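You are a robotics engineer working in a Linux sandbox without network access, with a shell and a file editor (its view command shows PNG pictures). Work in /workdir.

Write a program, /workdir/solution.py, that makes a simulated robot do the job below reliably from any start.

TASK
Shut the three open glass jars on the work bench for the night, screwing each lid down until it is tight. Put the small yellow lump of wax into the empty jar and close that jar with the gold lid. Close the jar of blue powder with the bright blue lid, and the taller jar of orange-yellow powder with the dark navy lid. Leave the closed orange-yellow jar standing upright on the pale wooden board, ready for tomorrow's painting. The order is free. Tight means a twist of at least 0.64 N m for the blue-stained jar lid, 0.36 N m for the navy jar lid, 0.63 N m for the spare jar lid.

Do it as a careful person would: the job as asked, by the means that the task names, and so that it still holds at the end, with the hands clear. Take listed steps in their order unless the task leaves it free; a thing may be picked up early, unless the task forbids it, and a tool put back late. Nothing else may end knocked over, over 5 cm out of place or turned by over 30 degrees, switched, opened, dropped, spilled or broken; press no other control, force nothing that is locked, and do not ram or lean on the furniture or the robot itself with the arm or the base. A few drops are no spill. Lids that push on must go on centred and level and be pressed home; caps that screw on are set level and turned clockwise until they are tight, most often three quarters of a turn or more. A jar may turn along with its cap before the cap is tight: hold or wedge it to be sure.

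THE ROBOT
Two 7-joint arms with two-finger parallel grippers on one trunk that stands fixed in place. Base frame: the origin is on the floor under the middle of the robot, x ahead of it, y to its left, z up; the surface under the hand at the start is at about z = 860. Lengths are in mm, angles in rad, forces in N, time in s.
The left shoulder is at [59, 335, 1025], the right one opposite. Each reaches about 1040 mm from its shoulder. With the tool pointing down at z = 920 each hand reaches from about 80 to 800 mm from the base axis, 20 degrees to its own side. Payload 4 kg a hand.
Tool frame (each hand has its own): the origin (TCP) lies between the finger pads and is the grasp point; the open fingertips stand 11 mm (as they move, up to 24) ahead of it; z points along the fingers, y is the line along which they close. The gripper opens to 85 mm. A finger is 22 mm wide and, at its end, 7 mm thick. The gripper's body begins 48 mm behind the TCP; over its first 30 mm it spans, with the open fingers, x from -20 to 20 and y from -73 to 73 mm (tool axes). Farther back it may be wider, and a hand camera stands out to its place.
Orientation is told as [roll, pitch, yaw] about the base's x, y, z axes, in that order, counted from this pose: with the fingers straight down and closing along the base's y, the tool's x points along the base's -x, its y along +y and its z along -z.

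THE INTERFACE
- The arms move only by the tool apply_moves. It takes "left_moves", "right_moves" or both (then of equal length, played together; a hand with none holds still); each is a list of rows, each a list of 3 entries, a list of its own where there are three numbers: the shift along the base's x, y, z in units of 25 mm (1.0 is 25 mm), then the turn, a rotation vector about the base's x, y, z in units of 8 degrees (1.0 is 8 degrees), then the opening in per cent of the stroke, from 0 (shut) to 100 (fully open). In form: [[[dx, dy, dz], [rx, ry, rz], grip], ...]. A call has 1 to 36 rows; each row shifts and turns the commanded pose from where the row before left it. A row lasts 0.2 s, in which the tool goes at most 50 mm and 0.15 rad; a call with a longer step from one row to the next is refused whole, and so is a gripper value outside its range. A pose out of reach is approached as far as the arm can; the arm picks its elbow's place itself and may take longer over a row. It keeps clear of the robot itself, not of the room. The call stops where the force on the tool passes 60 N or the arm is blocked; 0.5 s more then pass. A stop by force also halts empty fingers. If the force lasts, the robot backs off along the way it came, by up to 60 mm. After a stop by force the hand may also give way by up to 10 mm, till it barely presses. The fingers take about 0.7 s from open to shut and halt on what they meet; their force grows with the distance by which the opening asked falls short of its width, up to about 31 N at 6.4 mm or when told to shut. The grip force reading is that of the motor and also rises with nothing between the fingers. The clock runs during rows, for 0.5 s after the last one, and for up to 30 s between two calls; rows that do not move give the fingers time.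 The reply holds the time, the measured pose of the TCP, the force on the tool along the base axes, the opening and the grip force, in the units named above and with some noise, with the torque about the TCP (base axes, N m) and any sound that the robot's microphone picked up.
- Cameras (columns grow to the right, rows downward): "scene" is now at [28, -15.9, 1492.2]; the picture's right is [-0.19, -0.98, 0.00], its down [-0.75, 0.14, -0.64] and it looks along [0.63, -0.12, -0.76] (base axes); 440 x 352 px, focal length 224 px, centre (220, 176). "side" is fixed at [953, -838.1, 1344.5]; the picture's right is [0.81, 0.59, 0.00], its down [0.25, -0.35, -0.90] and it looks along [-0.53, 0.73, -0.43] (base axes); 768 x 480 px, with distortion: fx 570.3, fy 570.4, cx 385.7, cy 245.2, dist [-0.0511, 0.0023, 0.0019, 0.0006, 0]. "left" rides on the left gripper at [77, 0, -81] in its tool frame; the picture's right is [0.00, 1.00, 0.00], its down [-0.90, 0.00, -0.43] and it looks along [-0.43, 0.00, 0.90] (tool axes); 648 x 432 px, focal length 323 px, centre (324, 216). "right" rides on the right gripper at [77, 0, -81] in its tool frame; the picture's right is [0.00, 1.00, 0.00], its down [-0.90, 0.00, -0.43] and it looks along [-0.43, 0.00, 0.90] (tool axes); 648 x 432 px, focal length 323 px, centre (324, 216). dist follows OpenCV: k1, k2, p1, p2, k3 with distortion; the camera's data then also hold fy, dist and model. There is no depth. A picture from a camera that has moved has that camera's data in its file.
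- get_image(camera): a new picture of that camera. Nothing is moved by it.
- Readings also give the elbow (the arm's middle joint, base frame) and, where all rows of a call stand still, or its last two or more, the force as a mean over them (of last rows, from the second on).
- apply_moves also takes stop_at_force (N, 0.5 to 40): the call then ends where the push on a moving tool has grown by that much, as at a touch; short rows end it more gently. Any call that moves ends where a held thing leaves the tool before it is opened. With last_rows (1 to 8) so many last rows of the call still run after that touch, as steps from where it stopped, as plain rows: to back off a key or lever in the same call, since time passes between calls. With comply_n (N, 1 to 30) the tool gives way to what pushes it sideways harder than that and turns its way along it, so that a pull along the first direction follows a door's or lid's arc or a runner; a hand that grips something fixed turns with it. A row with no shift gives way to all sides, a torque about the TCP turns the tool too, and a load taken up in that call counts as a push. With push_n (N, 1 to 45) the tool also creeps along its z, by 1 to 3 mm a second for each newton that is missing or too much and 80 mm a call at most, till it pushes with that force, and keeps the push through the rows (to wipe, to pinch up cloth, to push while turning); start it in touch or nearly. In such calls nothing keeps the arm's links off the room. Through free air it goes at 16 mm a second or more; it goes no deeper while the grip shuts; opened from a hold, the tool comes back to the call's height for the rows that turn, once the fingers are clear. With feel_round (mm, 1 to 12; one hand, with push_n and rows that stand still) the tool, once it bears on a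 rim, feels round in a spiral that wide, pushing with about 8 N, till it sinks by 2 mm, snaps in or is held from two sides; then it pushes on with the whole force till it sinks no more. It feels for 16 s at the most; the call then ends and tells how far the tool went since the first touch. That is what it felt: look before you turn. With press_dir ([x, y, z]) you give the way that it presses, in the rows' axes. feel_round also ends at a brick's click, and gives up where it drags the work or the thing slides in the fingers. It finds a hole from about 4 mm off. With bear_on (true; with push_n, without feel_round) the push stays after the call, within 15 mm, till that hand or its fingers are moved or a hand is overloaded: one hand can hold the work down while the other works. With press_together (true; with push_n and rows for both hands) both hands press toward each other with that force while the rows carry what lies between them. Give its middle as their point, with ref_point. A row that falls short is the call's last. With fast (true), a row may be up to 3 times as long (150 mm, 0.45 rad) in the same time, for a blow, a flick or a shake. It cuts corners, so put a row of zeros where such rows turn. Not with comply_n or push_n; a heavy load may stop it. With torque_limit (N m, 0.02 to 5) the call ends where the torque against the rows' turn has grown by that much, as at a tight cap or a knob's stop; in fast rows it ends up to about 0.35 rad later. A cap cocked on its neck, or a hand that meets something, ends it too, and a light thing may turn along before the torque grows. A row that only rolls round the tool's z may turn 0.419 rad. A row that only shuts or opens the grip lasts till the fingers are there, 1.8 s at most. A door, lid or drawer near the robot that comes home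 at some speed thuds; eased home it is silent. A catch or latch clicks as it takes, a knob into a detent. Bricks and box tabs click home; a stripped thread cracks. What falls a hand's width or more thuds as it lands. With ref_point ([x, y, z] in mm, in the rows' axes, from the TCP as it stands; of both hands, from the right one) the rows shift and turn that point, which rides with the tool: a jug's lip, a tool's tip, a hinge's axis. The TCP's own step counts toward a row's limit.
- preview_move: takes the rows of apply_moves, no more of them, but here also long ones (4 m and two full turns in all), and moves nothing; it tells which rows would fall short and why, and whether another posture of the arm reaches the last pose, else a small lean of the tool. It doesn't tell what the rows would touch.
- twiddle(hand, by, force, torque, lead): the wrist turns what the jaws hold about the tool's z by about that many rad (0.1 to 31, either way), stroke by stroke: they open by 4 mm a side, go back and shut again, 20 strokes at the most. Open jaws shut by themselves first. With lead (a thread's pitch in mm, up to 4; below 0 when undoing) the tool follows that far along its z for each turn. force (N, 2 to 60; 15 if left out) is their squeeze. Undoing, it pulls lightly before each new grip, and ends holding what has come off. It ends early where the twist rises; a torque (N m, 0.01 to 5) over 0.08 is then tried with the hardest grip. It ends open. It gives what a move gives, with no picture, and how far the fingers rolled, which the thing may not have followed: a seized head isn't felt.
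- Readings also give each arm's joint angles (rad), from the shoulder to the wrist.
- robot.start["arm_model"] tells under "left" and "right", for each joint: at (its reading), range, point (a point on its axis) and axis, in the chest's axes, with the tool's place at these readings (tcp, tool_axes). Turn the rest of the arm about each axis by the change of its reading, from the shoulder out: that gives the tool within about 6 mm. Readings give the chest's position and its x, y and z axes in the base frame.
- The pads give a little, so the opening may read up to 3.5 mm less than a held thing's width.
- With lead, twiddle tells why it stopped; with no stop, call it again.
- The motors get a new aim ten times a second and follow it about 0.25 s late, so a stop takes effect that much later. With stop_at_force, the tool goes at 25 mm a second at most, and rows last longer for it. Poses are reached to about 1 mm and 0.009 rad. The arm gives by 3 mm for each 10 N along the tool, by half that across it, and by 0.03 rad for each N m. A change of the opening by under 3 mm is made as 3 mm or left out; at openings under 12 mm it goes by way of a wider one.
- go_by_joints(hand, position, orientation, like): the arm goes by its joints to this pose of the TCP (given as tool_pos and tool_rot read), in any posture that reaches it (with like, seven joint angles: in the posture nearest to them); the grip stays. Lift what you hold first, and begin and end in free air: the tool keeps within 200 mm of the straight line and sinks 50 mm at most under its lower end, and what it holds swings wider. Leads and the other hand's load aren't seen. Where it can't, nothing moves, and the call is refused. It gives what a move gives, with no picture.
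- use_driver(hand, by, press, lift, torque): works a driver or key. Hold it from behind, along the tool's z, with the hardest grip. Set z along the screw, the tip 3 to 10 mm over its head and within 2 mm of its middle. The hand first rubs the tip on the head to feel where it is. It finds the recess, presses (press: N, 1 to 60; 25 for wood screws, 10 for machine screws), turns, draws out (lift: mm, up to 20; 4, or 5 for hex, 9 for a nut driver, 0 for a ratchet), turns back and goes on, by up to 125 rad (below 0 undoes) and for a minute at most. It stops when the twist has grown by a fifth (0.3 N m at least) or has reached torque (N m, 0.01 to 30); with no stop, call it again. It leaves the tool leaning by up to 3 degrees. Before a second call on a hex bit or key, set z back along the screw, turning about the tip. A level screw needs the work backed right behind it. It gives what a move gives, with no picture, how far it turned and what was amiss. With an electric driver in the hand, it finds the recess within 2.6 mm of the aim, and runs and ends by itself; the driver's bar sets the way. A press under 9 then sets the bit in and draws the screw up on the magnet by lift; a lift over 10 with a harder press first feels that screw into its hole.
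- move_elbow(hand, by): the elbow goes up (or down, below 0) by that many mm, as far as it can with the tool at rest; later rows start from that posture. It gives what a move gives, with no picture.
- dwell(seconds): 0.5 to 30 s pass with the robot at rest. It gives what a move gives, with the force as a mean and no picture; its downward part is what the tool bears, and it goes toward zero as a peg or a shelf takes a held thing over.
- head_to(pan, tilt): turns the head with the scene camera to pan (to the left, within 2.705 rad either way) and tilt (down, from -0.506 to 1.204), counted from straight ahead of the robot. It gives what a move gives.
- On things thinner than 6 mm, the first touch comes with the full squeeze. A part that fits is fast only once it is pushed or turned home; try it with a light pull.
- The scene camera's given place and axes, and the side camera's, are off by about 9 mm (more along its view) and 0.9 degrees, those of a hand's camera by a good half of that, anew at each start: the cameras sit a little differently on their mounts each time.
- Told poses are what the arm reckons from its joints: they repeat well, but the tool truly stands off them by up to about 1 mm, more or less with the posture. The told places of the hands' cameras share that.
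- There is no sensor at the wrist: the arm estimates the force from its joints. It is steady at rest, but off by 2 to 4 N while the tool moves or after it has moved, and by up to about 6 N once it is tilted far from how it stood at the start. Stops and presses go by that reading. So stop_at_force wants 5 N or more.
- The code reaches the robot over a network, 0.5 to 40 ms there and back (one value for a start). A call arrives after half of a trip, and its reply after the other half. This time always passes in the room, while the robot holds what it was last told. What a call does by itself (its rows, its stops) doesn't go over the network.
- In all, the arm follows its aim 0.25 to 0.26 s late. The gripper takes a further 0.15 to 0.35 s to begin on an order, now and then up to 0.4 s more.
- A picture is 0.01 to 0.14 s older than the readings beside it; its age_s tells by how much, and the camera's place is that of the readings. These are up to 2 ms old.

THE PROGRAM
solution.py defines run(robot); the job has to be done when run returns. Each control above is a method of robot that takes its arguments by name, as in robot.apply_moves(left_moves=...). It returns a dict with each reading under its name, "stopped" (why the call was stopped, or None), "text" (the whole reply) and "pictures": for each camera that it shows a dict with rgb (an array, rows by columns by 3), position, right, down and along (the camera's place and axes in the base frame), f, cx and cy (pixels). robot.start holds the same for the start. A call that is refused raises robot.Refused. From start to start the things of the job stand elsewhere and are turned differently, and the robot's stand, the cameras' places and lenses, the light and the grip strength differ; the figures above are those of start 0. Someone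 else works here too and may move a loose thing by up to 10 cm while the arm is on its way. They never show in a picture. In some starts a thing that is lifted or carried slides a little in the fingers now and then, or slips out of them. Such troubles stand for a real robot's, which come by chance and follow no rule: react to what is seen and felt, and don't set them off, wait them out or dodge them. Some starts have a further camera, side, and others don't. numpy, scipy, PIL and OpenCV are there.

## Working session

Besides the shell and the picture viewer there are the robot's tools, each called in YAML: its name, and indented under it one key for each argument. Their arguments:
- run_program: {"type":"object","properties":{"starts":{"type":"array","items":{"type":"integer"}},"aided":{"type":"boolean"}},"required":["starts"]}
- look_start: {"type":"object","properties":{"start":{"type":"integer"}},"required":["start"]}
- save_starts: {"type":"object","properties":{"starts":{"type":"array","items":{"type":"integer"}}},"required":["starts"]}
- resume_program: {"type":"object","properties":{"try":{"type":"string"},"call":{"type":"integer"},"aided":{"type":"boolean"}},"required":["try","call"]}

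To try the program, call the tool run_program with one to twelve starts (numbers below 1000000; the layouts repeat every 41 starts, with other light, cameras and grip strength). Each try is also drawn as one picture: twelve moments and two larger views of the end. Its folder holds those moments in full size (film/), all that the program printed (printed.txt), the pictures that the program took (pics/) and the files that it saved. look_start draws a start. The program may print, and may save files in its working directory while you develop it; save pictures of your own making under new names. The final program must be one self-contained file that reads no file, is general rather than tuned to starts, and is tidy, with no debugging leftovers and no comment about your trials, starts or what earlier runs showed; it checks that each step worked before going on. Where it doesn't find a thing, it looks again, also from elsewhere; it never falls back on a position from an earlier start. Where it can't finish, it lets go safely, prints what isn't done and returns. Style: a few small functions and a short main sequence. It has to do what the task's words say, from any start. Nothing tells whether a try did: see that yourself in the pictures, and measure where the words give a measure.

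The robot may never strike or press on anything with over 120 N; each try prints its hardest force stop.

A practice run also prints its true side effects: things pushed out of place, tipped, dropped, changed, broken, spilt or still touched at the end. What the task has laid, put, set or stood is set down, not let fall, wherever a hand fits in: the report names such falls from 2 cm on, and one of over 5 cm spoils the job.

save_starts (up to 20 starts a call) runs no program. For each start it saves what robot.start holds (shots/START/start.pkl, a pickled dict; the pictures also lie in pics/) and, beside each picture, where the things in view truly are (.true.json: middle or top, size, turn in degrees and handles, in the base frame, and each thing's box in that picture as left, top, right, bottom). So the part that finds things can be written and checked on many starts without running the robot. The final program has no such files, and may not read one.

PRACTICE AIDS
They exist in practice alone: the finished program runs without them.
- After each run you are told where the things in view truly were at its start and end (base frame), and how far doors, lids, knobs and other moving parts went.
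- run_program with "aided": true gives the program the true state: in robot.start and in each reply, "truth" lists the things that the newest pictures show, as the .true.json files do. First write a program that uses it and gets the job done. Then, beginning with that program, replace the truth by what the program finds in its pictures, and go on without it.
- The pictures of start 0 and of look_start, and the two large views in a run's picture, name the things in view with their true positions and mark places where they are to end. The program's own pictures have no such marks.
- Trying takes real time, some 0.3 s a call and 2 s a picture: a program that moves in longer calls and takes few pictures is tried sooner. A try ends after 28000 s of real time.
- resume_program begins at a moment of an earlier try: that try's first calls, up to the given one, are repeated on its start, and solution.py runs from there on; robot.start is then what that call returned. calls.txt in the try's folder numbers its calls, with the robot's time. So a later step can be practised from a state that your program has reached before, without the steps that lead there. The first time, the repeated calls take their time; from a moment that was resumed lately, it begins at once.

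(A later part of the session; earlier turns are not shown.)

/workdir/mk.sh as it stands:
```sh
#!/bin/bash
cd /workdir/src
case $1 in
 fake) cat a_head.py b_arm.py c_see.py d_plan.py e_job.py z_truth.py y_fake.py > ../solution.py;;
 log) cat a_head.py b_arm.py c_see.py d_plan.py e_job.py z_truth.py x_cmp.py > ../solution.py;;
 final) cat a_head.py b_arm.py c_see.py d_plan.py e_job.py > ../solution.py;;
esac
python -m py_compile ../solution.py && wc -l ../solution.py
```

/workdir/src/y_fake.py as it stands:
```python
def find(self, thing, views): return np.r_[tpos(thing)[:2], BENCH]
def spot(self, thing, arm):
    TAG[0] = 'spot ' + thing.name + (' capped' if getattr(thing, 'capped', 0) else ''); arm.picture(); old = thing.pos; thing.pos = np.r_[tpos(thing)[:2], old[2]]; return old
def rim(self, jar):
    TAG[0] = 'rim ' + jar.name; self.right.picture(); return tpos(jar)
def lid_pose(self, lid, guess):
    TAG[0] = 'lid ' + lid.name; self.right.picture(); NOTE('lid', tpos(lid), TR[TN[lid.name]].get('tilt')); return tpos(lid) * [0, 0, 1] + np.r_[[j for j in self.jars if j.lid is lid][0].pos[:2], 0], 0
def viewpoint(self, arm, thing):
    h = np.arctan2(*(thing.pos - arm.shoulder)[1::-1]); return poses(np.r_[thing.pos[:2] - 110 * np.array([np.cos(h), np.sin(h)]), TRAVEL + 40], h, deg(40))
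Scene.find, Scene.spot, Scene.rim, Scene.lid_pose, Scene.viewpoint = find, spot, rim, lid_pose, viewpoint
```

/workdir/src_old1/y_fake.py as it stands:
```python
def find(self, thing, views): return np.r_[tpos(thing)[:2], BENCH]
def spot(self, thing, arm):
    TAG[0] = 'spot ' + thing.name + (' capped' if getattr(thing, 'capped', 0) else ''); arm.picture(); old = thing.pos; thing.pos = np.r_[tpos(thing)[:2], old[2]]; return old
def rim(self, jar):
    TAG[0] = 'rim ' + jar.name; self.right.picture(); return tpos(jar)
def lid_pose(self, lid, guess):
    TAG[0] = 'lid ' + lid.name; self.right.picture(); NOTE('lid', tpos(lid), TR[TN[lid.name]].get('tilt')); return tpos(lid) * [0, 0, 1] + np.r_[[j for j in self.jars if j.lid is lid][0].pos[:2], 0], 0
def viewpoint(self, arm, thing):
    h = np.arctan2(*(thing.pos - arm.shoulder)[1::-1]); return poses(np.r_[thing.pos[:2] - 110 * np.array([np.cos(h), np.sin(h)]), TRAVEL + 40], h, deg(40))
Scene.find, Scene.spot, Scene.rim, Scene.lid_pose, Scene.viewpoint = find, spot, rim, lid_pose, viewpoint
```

run_program:
  starts: [300,301,302,303,304,305,306,307,308,309,310,311]

```text
start 300: the program ran to its end; ended at 1251 s after 656 calls; force stops 0; side effects: none; picture: runs/040_start300/film.png
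truly, at the start (base frame, mm): wax lump middle [408.0, -344.0, 865.0], turned -19.0 degrees; spare jar middle [324.0, 57.0, 903.0], turned -59.0 degrees; blue pigment jar middle [644.0, 208.0, 903.0], turned -83.0 degrees; ochre pigment jar middle [614.0, 95.0, 918.0], turned -63.0 degrees; birch painting panel middle [862.0, -416.0, 869.0], turned -101.0 degrees; navy jar lid middle [490.0, -50.0, 865.0], turned -90.0 degrees; white tissue middle [647.0, -174.0, 861.0], its own corners [[618.0, -100.0, 861.0], [577.0, -212.0, 860.0], [675.0, -248.0, 860.0], [716.0, -136.0, 862.0]], 100% lying open; lilac tissue middle [649.0, -153.0, 860.0], its own corners [[627.0, -76.0, 860.0], [576.0, -185.0, 860.0], [671.0, -229.0, 860.0], [722.0, -121.0, 860.0]], 100% lying open; spare jar lid middle [430.0, 200.0, 865.0], turned -90.0 degrees; pencil middle [671.0, -92.0, 863.0], turned 157.0 degrees; dried dye root middle [635.0, 94.0, 952.0], turned -93.0 degrees; blue-stained jar lid middle [530.0, 250.0, 865.0], turned -90.0 degrees
truly, at the end (base frame, mm): wax lump middle [336.0, 56.0, 870.0], turned -57.0 degrees; spare jar middle [325.0, 57.0, 903.0], turned -76.0 degrees; blue pigment jar middle [645.0, 208.0, 903.0], turned 163.0 degrees; ochre pigment jar middle [866.0, -421.0, 936.0], turned -63.0 degrees; birch painting panel middle [862.0, -416.0, 869.0], turned -101.0 degrees; batch stamp middle [530.0, -620.0, 899.0], turned -90.0 degrees; weighing dish middle [450.0, 640.0, 875.0], turned -90.0 degrees; blue-stained jar lid middle [645.0, 208.0, 943.0], turned 66.0 degrees; spare jar lid middle [325.0, 57.0, 943.0], turned 165.0 degrees; recipe card middle [380.0, -680.0, 860.0], its own corners [[338.0, -619.0, 860.0], [346.0, -746.0, 860.0], [422.0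, -741.0, 860.0], [413.0, -614.0, 860.0]], 100% lying open
truly, parts that move: right hot plate heat dial turns from 210 (shut) to 0 (open) degrees: 210 at the start, 210 to 210 on the way, 210 at the end; left hot plate heat dial turns from 210 (shut) to 0 (open) degrees: 210 at the start, 210 to 210 on the way, 210 at the end; timer dial turns from 0 (shut) to 355 (open) degrees: 0 at the start, 0 to 0 on the way, 0 at the end
The navy lid is tight: 0.81 N m felt, 0.36 N m wanted.
The gold lid is tight: 0.98 N m felt, 0.63 N m wanted.
While trying to close the blue jar: the left hand did not get through (out of reach).
While trying to close the blue jar: the left hand did not get through (out of reach).
While trying to close the blue jar: the left hand did not get through (out of reach).
The bright blue lid is tight: 1.04 N m felt, 0.64 N m wanted.

start 301: the program ran to its end; ended at 768 s after 397 calls; force stops 0; side effects: none; picture: runs/040_start301/film.png
truly, at the start (base frame, mm): wax lump middle [463.0, -342.0, 865.0], turned -103.0 degrees; spare jar middle [613.0, 32.0, 903.0], turned 152.0 degrees; blue pigment jar middle [606.0, 240.0, 903.0], turned 62.0 degrees; ochre pigment jar middle [543.0, -242.0, 918.0], turned -50.0 degrees; birch painting panel middle [513.0, -490.0, 869.0], turned -172.0 degrees; dried dye root middle [556.0, -238.0, 951.0], turned -74.0 degrees; dried dye root middle [564.0, -238.0, 952.0], turned -79.0 degrees; navy jar lid middle [440.0, -50.0, 865.0], turned -90.0 degrees; spare jar lid middle [380.0, 200.0, 865.0], turned -90.0 degrees; white tissue middle [597.0, -174.0, 861.0], its own corners [[568.0, -100.0, 861.0], [527.0, -212.0, 860.0], [625.0, -248.0, 860.0], [666.0, -136.0,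 862.0]], 100% lying open; lilac tissue middle [599.0, -153.0, 860.0], its own corners [[577.0, -76.0, 860.0], [526.0, -185.0, 860.0], [621.0, -229.0, 860.0], [672.0, -121.0, 860.0]], 100% lying open; pencil middle [621.0, -92.0, 863.0], turned 157.0 degrees; blue-stained jar lid middle [480.0, 250.0, 865.0], turned -90.0 degrees
truly, at the end (base frame, mm): wax lump middle [561.0, 98.0, 870.0], turned -105.0 degrees; spare jar middle [558.0, 100.0, 903.0], turned 142.0 degrees; blue pigment jar middle [606.0, 239.0, 903.0], turned 57.0 degrees; ochre pigment jar middle [518.0, -488.0, 936.0], turned -47.0 degrees; birch painting panel middle [513.0, -490.0, 869.0], turned -172.0 degrees; navy jar lid middle [518.0, -488.0, 991.0], turned 155.0 degrees; blue-stained jar lid middle [606.0, 239.0, 943.0], turned 179.0 degrees; batch stamp middle [480.0, -620.0, 899.0], turned -90.0 degrees; granite grinding slab middle [615.0, 485.0, 870.0], turned -87.0 degrees; pigment spoon middle [600.0, 325.0, 867.0], turned 5.0 degrees; spare jar lid middle [558.0, 100.0, 943.0], turned -175.0 degrees; recipe card middle [330.0, -680.0, 860.0], its own corners [[288.0, -619.0, 860.0], [296.0, -746.0, 860.0], [372.0, -741.0, 860.0], [363.0, -614.0, 860.0]], 100% lying open
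truly, parts that move: left hot plate heat dial turns from 210 (shut) to 0 (open) degrees: 210 at the start, 210 to 210 on the way, 210 at the end; right hot plate heat dial turns from 210 (shut) to 0 (open) degrees: 210 at the start, 210 to 210 on the way, 210 at the end
The navy lid is tight: 1.02 N m felt, 0.36 N m wanted.
While trying to put the wax into the empty jar: the empty jar has been moved.
The gold lid is tight: 1.34 N m felt, 0.63 N m wanted.
The bright blue lid is tight: 1.21 N m felt, 0.64 N m wanted.

start 302: the program ran to its end; ended at 717 s after 375 calls; force stops 0; side effects: none; picture: runs/040_start302/film.png
truly, at the start (base frame, mm): wax lump middle [595.0, 89.0, 865.0], turned -148.0 degrees; spare jar middle [462.0, 97.0, 903.0], turned 9.0 degrees; blue pigment jar middle [659.0, 288.0, 903.0], turned 154.0 degrees; ochre pigment jar middle [784.0, -172.0, 918.0], turned -84.0 degrees; birch painting panel middle [608.0, -281.0, 869.0], turned 173.0 degrees; spare jar lid middle [430.0, 250.0, 865.0], turned -90.0 degrees; blue-stained jar lid middle [530.0, 300.0, 865.0], turned -90.0 degrees; navy jar lid middle [490.0, 0.0, 865.0], turned -90.0 degrees; white tissue middle [647.0, -124.0, 861.0], its own corners [[618.0, -50.0, 861.0], [577.0, -162.0, 860.0], [675.0, -198.0, 860.0], [716.0, -86.0, 862.0]], 100% lying open; lilac tissue middle [649.0, -103.0, 860.0], its own corners [[627.0, -26.0, 860.0], [576.0, -135.0, 860.0], [671.0, -179.0, 860.0], [722.0, -71.0, 860.0]], 100% lying open; pigment spoon middle [650.0, 375.0, 867.0], turned 5.0 degrees; pencil middle [671.0, -42.0, 863.0], turned 157.0 degrees
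truly, at the end (base frame, mm): wax lump middle [448.0, 95.0, 870.0], turned 172.0 degrees; spare jar middle [462.0, 96.0, 903.0], turned -3.0 degrees; blue pigment jar middle [659.0, 290.0, 903.0], turned 147.0 degrees; ochre pigment jar middle [609.0, -283.0, 936.0], turned -90.0 degrees; birch painting panel middle [608.0, -281.0, 869.0], turned 173.0 degrees; navy jar lid middle [609.0, -283.0, 991.0], turned -152.0 degrees; batch stamp middle [530.0, -570.0, 899.0], turned -90.0 degrees; blue-stained jar lid middle [659.0, 290.0, 943.0], turned -170.0 degrees; spare jar lid middle [462.0, 96.0, 943.0], turned 174.0 degrees; recipe card middle [380.0, -630.0, 860.0], its own corners [[338.0, -569.0, 860.0], [346.0, -696.0, 860.0], [422.0, -691.0, 860.0], [413.0, -564.0, 860.0]], 100% lying open; weighing dish middle [450.0, 690.0, 875.0], turned -90.0 degrees
truly, parts that move: right hot plate heat dial turns from 210 (shut) to 0 (open) degrees: 210 at the start, 210 to 210 on the way, 210 at the end
The navy lid is tight: 1.03 N m felt, 0.36 N m wanted.
While trying to stand the orange-yellow jar on the board: the orange-yellow jar slid down in the fingers.
The gold lid is tight: 1.20 N m felt, 0.63 N m wanted.
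The bright blue lid is tight: 1.23 N m felt, 0.64 N m wanted.

start 303: the program ran to its end; ended at 747 s after 415 calls; force stops 0; side effects: none; picture: runs/040_start303/film.png
truly, at the start (base frame, mm): wax lump middle [301.0, -3.0, 865.0], turned -94.0 degrees; spare jar middle [295.0, 83.0, 903.0], turned -161.0 degrees; blue pigment jar middle [530.0, 75.0, 903.0], turned 40.0 degrees; ochre pigment jar middle [611.0, -300.0, 918.0], turned 23.0 degrees; birch painting panel middle [421.0, -303.0, 869.0], turned 74.0 degrees; spare jar lid middle [380.0, 200.0, 865.0], turned -90.0 degrees; navy jar lid middle [440.0, -50.0, 865.0], turned -90.0 degrees; blue-stained jar lid middle [480.0, 250.0, 865.0], turned -90.0 degrees; dried dye root middle [613.0, -279.0, 952.0], turned -7.0 degrees; white tissue middle [597.0, -174.0, 861.0], its own corners [[568.0, -100.0, 861.0], [527.0, -212.0, 860.0], [625.0, -248.0, 860.0], [666.0, -136.0, 862.0]], 100% lying open; lilac tissue middle [599.0, -153.0, 860.0], its own corners [[577.0, -76.0, 860.0], [526.0, -185.0, 860.0], [621.0, -229.0, 860.0], [672.0, -121.0, 860.0]], 100% lying open; pencil middle [621.0, -92.0, 863.0], turned 157.0 degrees
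truly, at the end (base frame, mm): wax lump middle [294.0, 166.0, 870.0], turned -97.0 degrees; spare jar middle [295.0, 162.0, 903.0], turned -169.0 degrees; blue pigment jar middle [529.0, 75.0, 903.0], turned 39.0 degrees; ochre pigment jar middle [419.0, -309.0, 936.0], turned 11.0 degrees; birch painting panel middle [421.0, -303.0, 869.0], turned 74.0 degrees; navy jar lid middle [419.0, -309.0, 991.0], turned 168.0 degrees; dried dye root middle [426.0, -289.0, 970.0], turned -19.0 degrees; spare jar lid middle [295.0, 162.0, 943.0], turned -177.0 degrees; batch stamp middle [480.0, -620.0, 899.0], turned -90.0 degrees; weighing dish middle [400.0, 640.0, 875.0], turned -90.0 degrees; granite grinding slab middle [615.0, 485.0, 870.0], turned -87.0 degrees; pigment spoon middle [600.0, 325.0, 867.0], turned 5.0 degrees; porcelain muller middle [535.0, 660.0, 911.0], turned -90.0 degrees; recipe card middle [330.0, -680.0, 860.0], its own corners [[288.0, -619.0, 860.0], [296.0, -746.0, 860.0], [372.0, -741.0, 860.0], [363.0, -614.0, 860.0]], 100% lying open; blue-stained jar lid middle [529.0, 75.0, 943.0], turned 174.0 degrees
truly, parts that move: right hot plate heat dial turns from 210 (shut) to 0 (open) degrees: 210 at the start, 210 to 210 on the way, 210 at the end; left hot plate heat dial turns from 210 (shut) to 0 (open) degrees: 210 at the start, 210 to 210 on the way, 210 at the end
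The navy lid is tight: 0.95 N m felt, 0.36 N m wanted.
While trying to put the wax into the empty jar: the fingers missed the empty jar.
The gold lid is tight: 1.07 N m felt, 0.63 N m wanted.
The bright blue lid is tight: 0.98 N m felt, 0.64 N m wanted.

start 304: the program ran to its end; ended at 1847 s after 785 calls; force stops 0; side effects: panel was pushed out of place; picture: runs/040_start304/film.png
truly, at the start (base frame, mm): wax lump middle [275.0, -236.0, 865.0], turned -83.0 degrees; spare jar middle [339.0, 54.0, 903.0], turned 158.0 degrees; blue pigment jar middle [645.0, 282.0, 903.0], turned -72.0 degrees; ochre pigment jar middle [659.0, 90.0, 918.0], turned -10.0 degrees; birch painting panel middle [588.0, -383.0, 869.0], turned 56.0 degrees; spare jar lid middle [380.0, 250.0, 865.0], turned -90.0 degrees; navy jar lid middle [440.0, 0.0, 865.0], turned -90.0 degrees; blue-stained jar lid middle [480.0, 300.0, 865.0], turned -90.0 degrees; white tissue middle [597.0, -124.0, 861.0], its own corners [[568.0, -50.0, 861.0], [527.0, -162.0, 860.0], [625.0, -198.0, 860.0], [666.0, -86.0, 862.0]], 100% lying open; lilac tissue middle [599.0, -103.0, 860.0], its own corners [[577.0, -26.0, 860.0], [526.0, -135.0, 860.0], [621.0, -179.0, 860.0], [672.0, -71.0, 860.0]], 100% lying open; pencil middle [621.0, -42.0, 863.0], turned 157.0 degrees
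truly, at the end (base frame, mm): wax lump middle [342.0, 49.0, 870.0], turned -61.0 degrees; spare jar middle [340.0, 55.0, 903.0], turned 152.0 degrees; blue pigment jar middle [647.0, 278.0, 903.0], turned -91.0 degrees; ochre pigment jar middle [556.0, -482.0, 936.0], turned -14.0 degrees; birch painting panel middle [555.0, -484.0, 869.0], turned 56.0 degrees; navy jar lid middle [556.0, -482.0, 991.0], turned 166.0 degrees; batch stamp middle [475.0, -579.0, 899.0], turned -89.0 degrees; blue-stained jar lid middle [647.0, 278.0, 943.0], turned 162.0 degrees; recipe card middle [330.0, -630.0, 860.0], its own corners [[288.0, -569.0, 860.0], [296.0, -696.0, 860.0], [372.0, -691.0, 860.0], [363.0, -564.0, 860.0]], 100% lying open; pigment spoon middle [600.0, 375.0, 867.0], turned 5.0 degrees; spare jar lid middle [340.0, 55.0, 943.0], turned 179.0 degrees; granite grinding slab middle [615.0, 535.0, 870.0], turned -87.0 degrees; weighing dish middle [400.0, 690.0, 875.0], turned -90.0 degrees
truly, parts that move: right hot plate heat dial turns from 210 (shut) to 0 (open) degrees: 210 at the start, 210 to 210 on the way, 210 at the end; left hot plate heat dial turns from 210 (shut) to 0 (open) degrees: 210 at the start, 210 to 210 on the way, 210 at the end; paint cleaner spray trigger turns from 0 (shut) to 20 (open) degrees: -0 at the start, -0 to -0 on the way, -0 at the end
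The navy lid is tight: 1.08 N m felt, 0.36 N m wanted.
While trying to stand the orange-yellow jar on the board: the orange-yellow jar is not well on the board.
While trying to stand the orange-yellow jar on the board: the fingers missed the orange-yellow jar.
While trying to stand the orange-yellow jar on the board: the fingers missed the orange-yellow jar.
While trying to stand the orange-yellow jar on the board: the orange-yellow jar has been moved.
While trying to stand the orange-yellow jar on the board: the orange-yellow jar is not to be seen.
While trying to stand the orange-yellow jar on the board: the fingers missed the orange-yellow jar.
While trying to stand the orange-yellow jar on the board: the fingers missed the orange-yellow jar.
Not done: stand the orange-yellow jar on the board.
The gold lid is tight: 1.08 N m felt, 0.63 N m wanted.
The bright blue lid is tight: 1.11 N m felt, 0.64 N m wanted.
While trying to leave the orange-yellow jar on the board: the fingers missed the orange-yellow jar.
While trying to leave the orange-yellow jar on the board: the orange-yellow jar is not to be seen.
While trying to leave the orange-yellow jar on the board: the fingers missed the orange-yellow jar.
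While trying to leave the orange-yellow jar on the board: the orange-yellow jar slid down in the fingers.

start 305: the program ran to its end; ended at 592 s after 326 calls; force stops 0; side effects: none; picture: runs/040_start305/film.png
truly, at the start (base frame, mm): wax lump middle [539.0, -364.0, 865.0], turned 18.0 degrees; spare jar middle [407.0, 101.0, 903.0], turned -146.0 degrees; blue pigment jar middle [721.0, 135.0, 903.0], turned -139.0 degrees; ochre pigment jar middle [804.0, -168.0, 918.0], turned 155.0 degrees; birch painting panel middle [701.0, -351.0, 869.0], turned 150.0 degrees; spare jar lid middle [480.0, 250.0, 865.0], turned -90.0 degrees; navy jar lid middle [540.0, 0.0, 865.0], turned -90.0 degrees; blue-stained jar lid middle [580.0, 300.0, 865.0], turned -90.0 degrees; pencil middle [721.0, -42.0, 863.0], turned 157.0 degrees
truly, at the end (base frame, mm): wax lump middle [406.0, 86.0, 870.0], turned 24.0 degrees; spare jar middle [408.0, 100.0, 903.0], turned -148.0 degrees; blue pigment jar middle [722.0, 135.0, 903.0], turned -142.0 degrees; ochre pigment jar middle [706.0, -353.0, 936.0], turned 154.0 degrees; birch painting panel middle [701.0, -351.0, 869.0], turned 150.0 degrees; spare jar lid middle [408.0, 100.0, 943.0], turned -180.0 degrees; navy jar lid middle [706.0, -353.0, 991.0], turned -176.0 degrees; batch stamp middle [580.0, -570.0, 899.0], turned -90.0 degrees; recipe card middle [430.0, -630.0, 860.0], its own corners [[388.0, -569.0, 860.0], [396.0, -696.0, 860.0], [472.0, -691.0, 860.0], [463.0, -564.0, 860.0]], 100% lying open
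truly, parts that move: right hot plate heat dial turns from 210 (shut) to 0 (open) degrees: 210 at the start, 210 to 210 on the way, 210 at the end
The navy lid is tight: 1.12 N m felt, 0.36 N m wanted.
The gold lid is tight: 1.23 N m felt, 0.63 N m wanted.
The bright blue lid is tight: 1.33 N m felt, 0.64 N m wanted.

start 306: the program ran to its end; ended at 705 s after 353 calls; force stops 0; side effects: none; picture: runs/040_start306/film.png
truly, at the start (base frame, mm): wax lump middle [323.0, -188.0, 865.0], turned -85.0 degrees; spare jar middle [351.0, 1.0, 903.0], turned 150.0 degrees; blue pigment jar middle [691.0, 268.0, 903.0], turned -85.0 degrees; ochre pigment jar middle [630.0, 172.0, 918.0], turned 53.0 degrees; birch painting panel middle [617.0, -306.0, 869.0], turned -37.0 degrees; spare jar lid middle [430.0, 250.0, 865.0], turned -90.0 degrees; blue-stained jar lid middle [530.0, 300.0, 865.0], turned -90.0 degrees; navy jar lid middle [490.0, 0.0, 865.0], turned -90.0 degrees; pigment spoon middle [650.0, 375.0, 867.0], turned 5.0 degrees; white tissue middle [647.0, -124.0, 861.0], its own corners [[618.0, -50.0, 861.0], [577.0, -162.0, 860.0], [675.0, -198.0, 860.0], [716.0, -86.0, 862.0]], 100% lying open; lilac tissue middle [649.0, -103.0, 860.0], its own corners [[627.0, -26.0, 860.0], [576.0, -135.0, 860.0], [671.0, -179.0, 860.0], [722.0, -71.0, 860.0]], 100% lying open
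truly, at the end (base frame, mm): wax lump middle [351.0, -3.0, 870.0], turned -61.0 degrees; spare jar middle [350.0, 2.0, 903.0], turned 149.0 degrees; blue pigment jar middle [691.0, 266.0, 903.0], turned -90.0 degrees; ochre pigment jar middle [623.0, -308.0, 936.0], turned 51.0 degrees; birch painting panel middle [617.0, -306.0, 869.0], turned -37.0 degrees; navy jar lid middle [623.0, -308.0, 991.0], turned 178.0 degrees; batch stamp middle [530.0, -570.0, 899.0], turned -90.0 degrees; recipe card middle [380.0, -630.0, 860.0], its own corners [[338.0, -569.0, 860.0], [346.0, -696.0, 860.0], [422.0, -691.0, 860.0], [413.0, -564.0, 860.0]], 100% lying open; blue-stained jar lid middle [691.0, 266.0, 943.0], turned 158.0 degrees; weighing dish middle [450.0, 690.0, 875.0], turned -90.0 degrees
truly, parts that move: right hot plate heat dial turns from 210 (shut) to 0 (open) degrees: 210 at the start, 210 to 210 on the way, 210 at the end
While trying to close the orange-yellow jar: the navy lid is not over its jar.
The navy lid is tight: 0.85 N m felt, 0.36 N m wanted.
The gold lid is tight: 1.16 N m felt, 0.63 N m wanted.
The bright blue lid is tight: 1.07 N m felt, 0.64 N m wanted.

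start 307: the program ran to its end; ended at 659 s after 368 calls; force stops 0; side effects: none; picture: runs/040_start307/film.png
truly, at the start (base frame, mm): wax lump middle [434.0, -294.0, 865.0], turned 152.0 degrees; spare jar middle [675.0, 77.0, 903.0], turned -57.0 degrees; blue pigment jar middle [774.0, 162.0, 903.0], turned -2.0 degrees; ochre pigment jar middle [703.0, -259.0, 918.0], turned -83.0 degrees; birch painting panel middle [527.0, -472.0, 869.0], turned -22.0 degrees; navy jar lid middle [490.0, -50.0, 865.0], turned -90.0 degrees; spare jar lid middle [430.0, 200.0, 865.0], turned -90.0 degrees; dried dye root middle [723.0, -267.0, 952.0], turned -112.0 degrees; white tissue middle [647.0, -174.0, 861.0], its own corners [[618.0, -100.0, 861.0], [577.0, -212.0, 860.0], [675.0, -248.0, 860.0], [716.0, -136.0, 862.0]], 100% lying open; lilac tissue middle [649.0, -153.0, 860.0], its own corners [[627.0, -76.0, 860.0], [576.0, -184.0, 860.0], [671.0, -229.0, 860.0], [722.0, -121.0, 860.0]], 100% lying open; blue-stained jar lid middle [530.0, 250.0, 865.0], turned -90.0 degrees; pencil middle [671.0, -92.0, 863.0], turned 157.0 degrees
truly, at the end (base frame, mm): wax lump middle [665.0, 82.0, 870.0], turned 139.0 degrees; spare jar middle [674.0, 78.0, 903.0], turned -57.0 degrees; blue pigment jar middle [775.0, 163.0, 903.0], turned -3.0 degrees; ochre pigment jar middle [536.0, -475.0, 936.0], turned -79.0 degrees; birch painting panel middle [527.0, -472.0, 869.0], turned -22.0 degrees; navy jar lid middle [536.0, -475.0, 991.0], turned -174.0 degrees; batch stamp middle [530.0, -620.0, 899.0], turned -90.0 degrees; recipe card middle [380.0, -680.0, 860.0], its own corners [[338.0, -619.0, 860.0], [347.0, -746.0, 860.0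], [422.0, -741.0, 860.0], [413.0, -614.0, 860.0]], 100% lying open
truly, parts that move: right hot plate heat dial turns from 210 (shut) to 0 (open) degrees: 210 at the start, 210 to 210 on the way, 210 at the end; left hot plate heat dial turns from 210 (shut) to 0 (open) degrees: 210 at the start, 210 to 210 on the way, 210 at the end
The navy lid is tight: 0.97 N m felt, 0.36 N m wanted.
The gold lid is tight: 1.34 N m felt, 0.63 N m wanted.
The bright blue lid is tight: 1.22 N m felt, 0.64 N m wanted.

start 308: the program ran to its end; ended at 706 s after 426 calls; force stops 0; side effects: none; picture: runs/040_start308/film.png
truly, at the start (base frame, mm): wax lump middle [386.0, -265.0, 865.0], turned 32.0 degrees; spare jar middle [690.0, 2.0, 903.0], turned 171.0 degrees; blue pigment jar middle [752.0, 194.0, 903.0], turned 47.0 degrees; ochre pigment jar middle [632.0, -295.0, 918.0], turned -87.0 degrees; birch painting panel middle [866.0, -343.0, 869.0], turned -125.0 degrees; navy jar lid middle [490.0, -50.0, 865.0], turned -90.0 degrees; dried dye root middle [645.0, -300.0, 951.0], turned -112.0 degrees; dried dye root middle [651.0, -304.0, 952.0], turned -117.0 degrees; spare jar lid middle [430.0, 200.0, 865.0], turned -90.0 degrees; white tissue middle [647.0, -174.0, 861.0], its own corners [[618.0, -100.0, 861.0], [577.0, -212.0, 860.0], [675.0, -248.0, 860.0], [716.0, -136.0, 862.0]], 100% lying open; lilac tissue middle [649.0, -153.0, 860.0], its own corners [[627.0, -76.0, 860.0], [576.0, -185.0, 860.0], [671.0, -229.0, 860.0], [722.0, -121.0, 860.0]], 100% lying open; pencil middle [671.0, -92.0, 863.0], turned 157.0 degrees; blue-stained jar lid middle [530.0, 250.0, 865.0], turned -90.0 degrees
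truly, at the end (base frame, mm): wax lump middle [684.0, 11.0, 870.0], turned 48.0 degrees; spare jar middle [691.0, 2.0, 903.0], turned 162.0 degrees; blue pigment jar middle [753.0, 193.0, 903.0], turned 38.0 degrees; ochre pigment jar middle [867.0, -350.0, 936.0], turned -93.0 degrees; birch painting panel middle [866.0, -343.0, 869.0], turned -125.0 degrees; weighing dish middle [450.0, 640.0, 875.0], turned -90.0 degrees; batch stamp middle [530.0, -620.0, 899.0], turned -90.0 degrees; recipe card middle [380.0, -680.0, 860.0], its own corners [[338.0, -619.0, 860.0], [346.0, -746.0, 860.0], [422.0, -741.0, 860.0], [413.0, -614.0, 860.0]], 100% lying open
truly, parts that move: right hot plate heat dial turns from 210 (shut) to 0 (open) degrees: 210 at the start, 210 to 210 on the way, 210 at the end; timer dial turns from 0 (shut) to 355 (open) degrees: 0 at the start, 0 to 0 on the way, 0 at the end
The navy lid is tight: 0.84 N m felt, 0.36 N m wanted.
The gold lid is tight: 1.01 N m felt, 0.63 N m wanted.
The bright blue lid is tight: 1.17 N m felt, 0.64 N m wanted.

start 309: the program ran to its end; ended at 628 s after 325 calls; force stops 0; side effects: none; picture: runs/040_start309/film.png
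truly, at the start (base frame, mm): wax lump middle [553.0, 57.0, 865.0], turned -30.0 degrees; spare jar middle [315.0, 252.0, 903.0], turned 179.0 degrees; blue pigment jar middle [668.0, 189.0, 903.0], turned -4.0 degrees; ochre pigment jar middle [740.0, -160.0, 918.0], turned -66.0 degrees; birch painting panel middle [524.0, -365.0, 869.0], turned 58.0 degrees; spare jar lid middle [430.0, 250.0, 865.0], turned -90.0 degrees; navy jar lid middle [490.0, 0.0, 865.0], turned -90.0 degrees; blue-stained jar lid middle [530.0, 300.0, 865.0], turned -90.0 degrees; white tissue middle [647.0, -124.0, 861.0], its own corners [[618.0, -50.0, 861.0], [577.0, -162.0, 860.0], [675.0, -198.0, 860.0], [716.0, -86.0, 862.0]], 100% lying open; lilac tissue middle [649.0, -103.0, 860.0], its own corners [[627.0, -26.0, 860.0], [576.0, -135.0, 860.0], [671.0, -179.0, 860.0], [722.0, -71.0, 860.0]], 100% lying open
truly, at the end (base frame, mm): wax lump middle [342.0, 170.0, 870.0], turned -73.0 degrees; spare jar middle [334.0, 177.0, 903.0], turned -179.0 degrees; blue pigment jar middle [667.0, 189.0, 903.0], turned -11.0 degrees; ochre pigment jar middle [524.0, -366.0, 936.0], turned -66.0 degrees; birch painting panel middle [524.0, -365.0, 869.0], turned 58.0 degrees; navy jar lid middle [524.0, -366.0, 991.0], turned 164.0 degrees; spare jar lid middle [334.0, 177.0, 943.0], turned -178.0 degrees; batch stamp middle [530.0, -570.0, 899.0], turned -90.0 degrees; recipe card middle [380.0, -630.0, 860.0], its own corners [[338.0, -569.0, 860.0], [346.0, -696.0, 860.0], [422.0, -691.0, 860.0], [413.0, -564.0, 860.0]], 100% lying open; blue-stained jar lid middle [667.0, 189.0, 943.0], turned -171.0 degrees; weighing dish middle [450.0, 690.0, 875.0], turned -90.0 degrees
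truly, parts that move: right hot plate heat dial turns from 210 (shut) to 0 (open) degrees: 210 at the start, 210 to 210 on the way, 210 at the end
The navy lid is tight: 1.09 N m felt, 0.36 N m wanted.
While trying to put the wax into the empty jar: the empty jar has been moved.
The gold lid is tight: 1.22 N m felt, 0.63 N m wanted.
The bright blue lid is tight: 1.34 N m felt, 0.64 N m wanted.

start 310: the program ran to its end; ended at 519 s after 292 calls; force stops 0; side effects: none; picture: runs/040_start310/film.png
truly, at the start (base frame, mm): wax lump middle [377.0, -194.0, 865.0], turned -112.0 degrees; spare jar middle [464.0, 144.0, 903.0], turned 29.0 degrees; blue pigment jar middle [664.0, 101.0, 903.0], turned -141.0 degrees; ochre pigment jar middle [744.0, -28.0, 918.0], turned -90.0 degrees; birch painting panel middle [658.0, -329.0, 869.0], turned 144.0 degrees; navy jar lid middle [490.0, 0.0, 865.0], turned -90.0 degrees; spare jar lid middle [430.0, 250.0, 865.0], turned -90.0 degrees; white tissue middle [647.0, -124.0, 861.0], its own corners [[618.0, -50.0, 861.0], [577.0, -162.0, 860.0], [675.0, -198.0, 860.0], [716.0, -86.0, 862.0]], 100% lying open; lilac tissue middle [649.0, -103.0, 860.0], its own corners [[627.0, -26.0, 860.0], [576.0, -135.0, 860.0], [671.0, -179.0, 860.0], [722.0, -71.0, 860.0]], 100% lying open; pencil middle [671.0, -42.0, 863.0], turned 157.0 degrees; blue-stained jar lid middle [530.0, 300.0, 865.0], turned -90.0 degrees
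truly, at the end (base frame, mm): wax lump middle [453.0, 154.0, 870.0], turned -144.0 degrees; spare jar middle [464.0, 144.0, 903.0], turned 29.0 degrees; blue pigment jar middle [663.0, 100.0, 903.0], turned -151.0 degrees; ochre pigment jar middle [663.0, -332.0, 936.0], turned -88.0 degrees; birch painting panel middle [658.0, -329.0, 869.0], turned 144.0 degrees; navy jar lid middle [663.0, -332.0, 991.0], turned 175.0 degrees; spare jar lid middle [464.0, 144.0, 943.0], turned -178.0 degrees; batch stamp middle [530.0, -570.0, 899.0], turned -90.0 degrees; recipe card middle [380.0, -630.0, 860.0], its own corners [[338.0, -569.0, 860.0], [346.0, -696.0, 860.0], [422.0, -691.0, 860.0], [413.0, -564.0, 860.0]], 100% lying open; weighing dish middle [450.0, 690.0, 875.0], turned -90.0 degrees
truly, parts that move: right hot plate heat dial turns from 210 (shut) to 0 (open) degrees: 210 at the start, 210 to 210 on the way, 210 at the end
The navy lid is tight: 1.18 N m felt, 0.36 N m wanted.
The gold lid is tight: 1.26 N m felt, 0.63 N m wanted.
The bright blue lid is tight: 1.14 N m felt, 0.64 N m wanted.

start 311: the program ran to its end; ended at 677 s after 405 calls; force stops 0; side effects: none; picture: runs/040_start311/film.png
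truly, at the start (base frame, mm): wax lump middle [333.0, -241.0, 865.0], turned -113.0 degrees; spare jar middle [592.0, 118.0, 903.0], turned 166.0 degrees; blue pigment jar middle [686.0, 225.0, 903.0], turned 110.0 degrees; ochre pigment jar middle [760.0, -215.0, 918.0], turned -171.0 degrees; birch painting panel middle [586.0, -390.0, 869.0], turned -61.0 degrees; navy jar lid middle [490.0, 0.0, 865.0], turned -90.0 degrees; white tissue middle [647.0, -124.0, 861.0], its own corners [[618.0, -50.0, 861.0], [577.0, -162.0, 860.0], [675.0, -198.0, 860.0], [716.0, -86.0, 862.0]], 100% lying open; lilac tissue middle [649.0, -103.0, 860.0], its own corners [[627.0, -26.0, 860.0], [576.0, -134.0, 860.0], [671.0, -179.0, 860.0], [722.0, -71.0, 860.0]], 100% lying open; spare jar lid middle [430.0, 250.0, 865.0], turned -90.0 degrees; pencil middle [671.0, -42.0, 863.0], turned 157.0 degrees; blue-stained jar lid middle [530.0, 300.0, 865.0], turned -90.0 degrees
truly, at the end (base frame, mm): wax lump middle [609.0, 112.0, 870.0], turned -92.0 degrees; spare jar middle [590.0, 117.0, 903.0], turned 159.0 degrees; blue pigment jar middle [685.0, 226.0, 903.0], turned 99.0 degrees; ochre pigment jar middle [590.0, -395.0, 936.0], turned -180.0 degrees; birch painting panel middle [586.0, -390.0, 869.0], turned -61.0 degrees; navy jar lid middle [590.0, -395.0, 991.0], turned 150.0 degrees; batch stamp middle [530.0, -570.0, 899.0], turned -90.0 degrees; recipe card middle [380.0, -630.0, 860.0], its own corners [[338.0, -569.0, 860.0], [347.0, -696.0, 860.0], [422.0, -691.0, 860.0], [413.0, -564.0, 860.0]], 100% lying open; spare jar lid middle [590.0, 117.0, 943.0], turned 173.0 degrees; blue-stained jar lid middle [685.0, 226.0, 943.0], turned 165.0 degrees;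 weighing dish middle [450.0, 690.0, 875.0], turned -90.0 degrees
truly, parts that move: right hot plate heat dial turns from 210 (shut) to 0 (open) degrees: 210 at the start, 210 to 210 on the way, 210 at the end
The navy lid is tight: 0.99 N m felt, 0.36 N m wanted.
The gold lid is tight: 0.93 N m felt, 0.63 N m wanted.
The bright blue lid is tight: 0.96 N m felt, 0.64 N m wanted.
```

View /workdir/runs/040_start304/film.png

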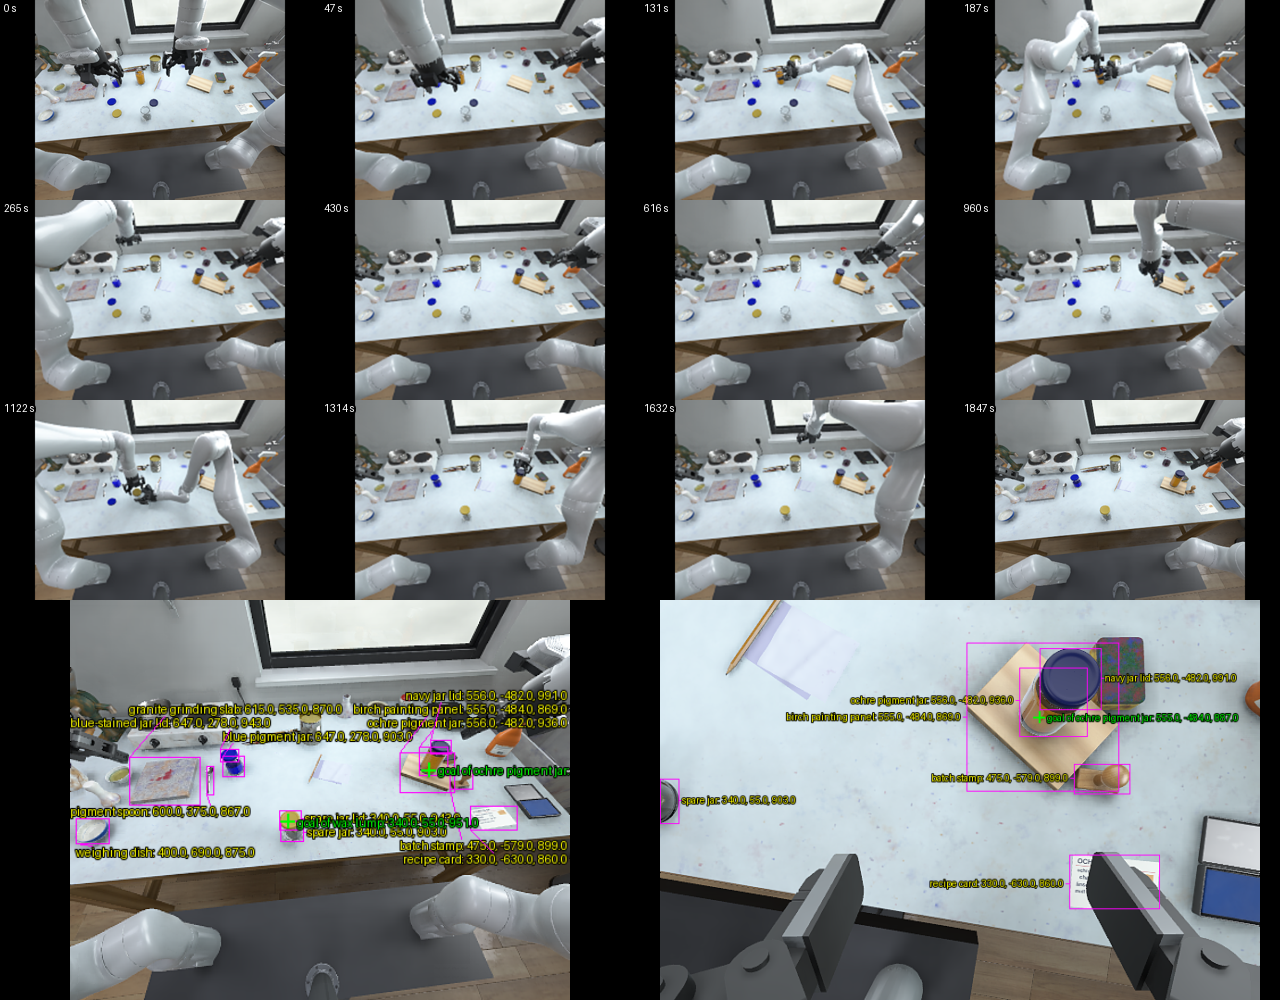

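```bash
cd /workdir; head -5 runs/040_start304/calls.txt; awk '$2>150 && $2<330' runs/040_start304/calls.txt | cut -c1-150 | head -100; ls runs/040_start304 runs/040_start304/pics | head -30; cat lg.sh; cat src/z_truth.py src/x_cmp.py
```

```text
1 6.0 s go_by_joints
2 12.2 s go_by_joints
3 12.2 s get_image
4 15.2 s go_by_joints
5 15.2 s get_image
50 152.1 s apply_moves
51 153.8 s apply_moves
52 156.3 s apply_moves
53 157.0 s apply_moves
54 157.0 s get_image
55 158.2 s apply_moves
56 158.2 s get_image
57 159.4 s apply_moves
58 159.4 s get_image
59 162.2 s apply_moves
60 163.5 s apply_moves
61 163.5 s get_image
62 166.2 s apply_moves
63 168.1 s apply_moves
64 172.0 s apply_moves
65 172.7 s apply_moves
66 174.7 s apply_moves
67 177.8 s apply_moves
68 178.9 s apply_moves
69 180.0 s apply_moves
70 181.2 s apply_moves
71 182.3 s apply_moves
72 183.4 s apply_moves
73 184.5 s apply_moves
74 185.6 s apply_moves
75 187.4 s apply_moves
76 189.9 s apply_moves
77 190.8 s apply_moves
78 190.8 s get_image
79 192.0 s apply_moves
80 200.0 s go_by_joints
81 201.5 s apply_moves
82 202.8 s apply_moves
83 203.9 s apply_moves
84 203.9 s get_image
85 210.1 s go_by_joints
86 210.1 s get_image
87 212.9 s go_by_joints
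88 212.9 s get_image
89 213.9 s apply_moves
90 213.9 s get_image
91 217.6 s apply_moves
92 219.1 s apply_moves
93 222.1 s apply_moves
94 223.0 s apply_moves
95 224.1 s apply_moves
96 225.0 s apply_moves
97 225.9 s apply_moves
98 226.9 s apply_moves
99 227.8 s apply_moves
100 228.7 s apply_moves
101 229.7 s apply_moves
102 230.6 s apply_moves
103 231.5 s apply_moves
104 232.4 s apply_moves
105 233.3 s apply_moves
106 234.2 s apply_moves
107 234.9 s apply_moves
108 236.4 s apply_moves
109 237.9 s apply_moves
110 239.0 s apply_moves
111 239.7 s apply_moves
112 239.7 s get_image
113 243.6 s go_by_joints
114 243.6 s get_image
115 243.7 s get_image
116 246.1 s go_by_joints
117 248.3 s go_by_joints
118 248.3 s get_image
119 251.2 s go_by_joints
120 251.2 s get_image
121 257.9 s go_by_joints
122 257.9 s get_image
123 265.4 s go_by_joints
124 265.4 s get_image
125 268.8 s go_by_joints
126 268.8 s get_image
127 278.3 s go_by_joints
128 278.3 s get_image
129 286.3 s go_by_joints
130 286.3 s get_image
131 289.7 s go_by_joints
132 289.7 s get_image
133 298.4 s go_by_joints
134 302.6 s go_by_joints
135 302.6 s get_image
136 305.0 s go_by_joints
137 305.0 s get_image
138 309.2 s go_by_joints
139 309.2 s get_image
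140 313.7 s go_by_joints
141 313.7 s get_image
142 319.1 s go_by_joints
143 319.1 s get_image
144 328.9 s go_by_joints
145 328.9 s get_image
runs/040_start304:
calls.txt
film
film.png
pics
printed.txt
solution.py

runs/040_start304/pics:
000_left.json
000_left.png
000_right.json
000_right.png
000_scene.json
000_scene.png
000_side.json
000_side.png
005_left.json
005_left.png
007_left.json
007_left.png
010_left.json
010_left.png
013_left.json
013_left.png
015_left.json
015_left.png
018_left.json
018_left.png
021_left.json
#!/bin/bash
# lg.sh run t0 t1
awk -v a=$2 -v b=$3 '$1+0>=a && $1+0<=b' runs/$1/log.txt | sed -E 's/ G [0-9.-]+//; s/ q \[[^]]*\]//; s/the force on the tool changed.*/TOUCH/; s/; the commanded.*//' | cut -c1-${4:-210}


# ======== dev hooks
import pickle, json, time
TN = {'wax': 'wax lump', 'board': 'birch painting panel', 'orange-yellow jar': 'ochre pigment jar', 'blue jar': 'blue pigment jar', 'empty jar': 'spare jar', 'navy lid': 'navy jar lid', 'bright blue lid': 'blue-stained jar lid', 'gold lid': 'spare jar lid'}
TR = {}; LOG = open('log.txt', 'w'); SHOTS = []; TAG = ['survey']; CLOCK = [0]
def NOTE(*a): print(f'{CLOCK[0]:6.1f}', *a, file=LOG, flush=True)
def _truth(reply):
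    for t in reply.get('truth', []) or []:
        o = TR.get(t['name'])
        if o and t['name'] in TN.values() and np.linalg.norm(np.subtract(o['centre'], t['centre'])) > 3:
            NOTE('   ~', t['name'], o['centre'], '->', t['centre'], t.get('yaw'), t.get('tilt'))
        TR[t['name']] = t
def REL(jar):
    if TN[jar.name] not in TR: return None
    j, l = TR[TN[jar.name]], TR[TN[jar.lid.name]]
    return (j['yaw'] - l['yaw']) % 360, j['yaw'], l['centre'], l.get('tilt'), j['centre']
_call = Arm.call
def call(self, control, **a):
    r = _call(self, control, **a); CLOCK[0] = r['time']
    extra = [x[:160] for x in r['text'].split('\n') if x and not x.startswith(('left', 'right', 'chest', 'head', 'time', 'stopped'))]
    NOTE(self.side[0], control[:5], len(a.get(self.side + '_moves', [])), self.pose()[:3].round(1).tolist(), np.degrees(self.pose()[3:]).round().tolist(), 'gap', self.read('finger_gap'), 'G', self.read('grip_force'), 'F', self.read('wrist_force').tolist(), 'q', self.read('joint angles').round(1).tolist(), (r['stopped'] or '')[:90], *extra)
    _truth(r); return r
Arm.call = call
def picture(self):
    r = self.robot.get_image(camera=self.side); _truth(r); p = dict(r['pictures'][self.side])
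    q = {k: v for k, v in p.items() if k != 'rgb'}
    SHOTS.append(dict(tag=TAG[0], side=self.side, pic=q, mount=self.mount.copy(), truth={n: TR[n] for n in TN.values() if n in TR}, pose=self.pose(), gap=self.read('finger_gap'), t=CLOCK[0]))
    pickle.dump(SHOTS, open('shots.pkl', 'wb')); return p
Arm.picture = picture
def tpos(thing):
    t = TR[TN[thing.name]]; return np.r_[t['centre'][:2], t['centre'][2] - thing.height / 2]
_run = run
def run(robot):
    _truth(robot.start); _run(robot)


_spot, _rim, _lid, _find, _survey, _locate, _outline, _twist = Scene.spot, Scene.rim, Scene.see_lid, Scene.find, Scene.survey, locate, lid_outline, twist
def err(thing, pos):
    return (pos - tpos(thing)).round(1).tolist() if TN[thing.name] in TR else ''
def locate(thing, views, *a):
    p, f = _locate(thing, views, *a); NOTE('  LOC', TAG[0], '|', thing.name, p.round(1).tolist(), 'fit', round(f, 2), 'err', err(thing, p)); return p, f
def lid_outline(lid, view, guess):
    p, l, a = _outline(lid, view, guess); j = [j for j in SC[0].jars if j.lid is lid][0]
    NOTE('  LID', lid.name, 'vs seat', (p - j.pos - [0, 0, j.height - LID_SEAT]).round(1).tolist(), 'lean', np.degrees(l).round(1).tolist(), 'agree', round(a, 2), 'err', err(lid, p), REL(j)); return p, l, a
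def twist(scene):
    t = _twist(scene); NOTE('  TW', round(t, 2), REL(scene.right.load)); return t
SC = []
def survey(self): TAG[0] = 'survey'; SC[:] = [self]; _survey(self)
def spot(self, thing, arm, *k): TAG[0] = 'spot ' + thing.name + (' capped' if getattr(thing, 'capped', 0) else ''); return _spot(self, thing, arm, *k)
def rim(self, jar): TAG[0] = 'rim ' + jar.name; return _rim(self, jar)
def lid_pose(self, lid, guess): TAG[0] = 'lid ' + lid.name; return _lid(self, lid, guess)
Scene.survey, Scene.spot, Scene.rim, Scene.see_lid = survey, spot, rim, lid_pose
_print = print
def print(*a, **k):
    if 'file' not in k: _print(f'{CLOCK[0]:.0f}', *a); NOTE('PRINT', *a)
    else: _print(*a, **k)
```

```bash
cd /workdir; cat mont.py; ls runs/040_start304/pics | grep png | tr '\n' ' ' | cut -c1-1500; ls runs/040_start304/film
```

```text
import sys,cv2,numpy as np
def mont(files,cols,out,scale=1.0,labels=None):
    ims=[cv2.imread(f) if isinstance(f,str) else f for f in files]
    h=max(i.shape[0] for i in ims); w=max(i.shape[1] for i in ims)
    rows=(len(ims)+cols-1)//cols
    M=np.zeros((rows*h,cols*w,3),np.uint8)
    for k,i in enumerate(ims):
        i=i.copy()
        if labels: cv2.putText(i,str(labels[k]),(4,18),0,0.6,(0,0,255),2)
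        M[k//cols*h:k//cols*h+i.shape[0],k%cols*w:k%cols*w+i.shape[1]]=i
    if scale!=1: M=cv2.resize(M,None,fx=scale,fy=scale,interpolation=cv2.INTER_AREA if scale<1 else cv2.INTER_CUBIC)
    cv2.imwrite(out,M)
if __name__=='__main__':
    mont(sys.argv[4:],int(sys.argv[2]),sys.argv[1],float(sys.argv[3]),[f.split('/')[-1][:-4] if len(set(x.split('/')[-1] for x in sys.argv[4:]))>1 else f.split('/')[-3] for f in sys.argv[4:]])
000_left.png 000_right.png 000_scene.png 000_side.png 005_left.png 007_left.png 010_left.png 013_left.png 015_left.png 018_left.png 021_left.png 023_left.png 027_right.png 030_right.png 032_right.png 035_right.png 037_right.png 040_right.png 043_right.png 045_right.png 050_right.png 052_right.png 056_right.png 059_left.png 061_left.png 070_right.png 073_right.png 075_right.png 078_right.png 098_right.png 105_right.png 107_right.png 110_right.png 112_right.png 136_right.png 138_right.png 139_right.png 142_left.png 145_left.png 147_left.png 150_left.png 152_left.png 154_left.png 157_left.png 159_left.png 163_right.png 165_right.png 167_right.png 169_right.png 172_right.png 174_right.png 177_right.png 179_right.png 183_right.png 184_right.png 186_right.png 188_right.png 197_left.png 199_left.png 201_left.png 203_left.png 205_left.png 208_left.png 210_left.png 212_left.png 216_right.png 218_right.png 220_right.png 224_right.png 226_right.png 229_right.png 231_right.png 233_right.png 237_right.png 238_right.png 240_right.png 242_right.png 250_left.png 253_left.png 255_left.png 257_left.png 259_left.png 261_left.png 264_left.png 266_left.png 269_right.png 271_right.png 273_right.png 275_right.png 278_right.png 280_right.png 282_right.png 284_right.png 288_right.png 289_right.png 291_right.png 294_left.png 296_left.png 298_left.png 300_left.png 302_left.png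 305_left.png 307_left.png 309_left.png 312_right.png 314_right.png 316_right.png 319_right.png 321_right.png 323_right.png 325_
00_0s.png
01_47s.png
02_131s.png
03_187s.png
04_265s.png
05_430s.png
06_616s.png
07_960s.png
08_1122s.png
09_1314s.png
10_1632s.png
11_1847s.png
```

```bash
cd /workdir; P=runs/040_start304/pics; python mont.py v/a.png 3 0.75 $P/107_right.png $P/110_right.png $P/112_right.png $P/136_right.png $P/138_right.png $P/183_right.png $P/184_right.png $P/186_right.png $P/188_right.png; ./mk.sh log
```

```text
1076 ../solution.py
```

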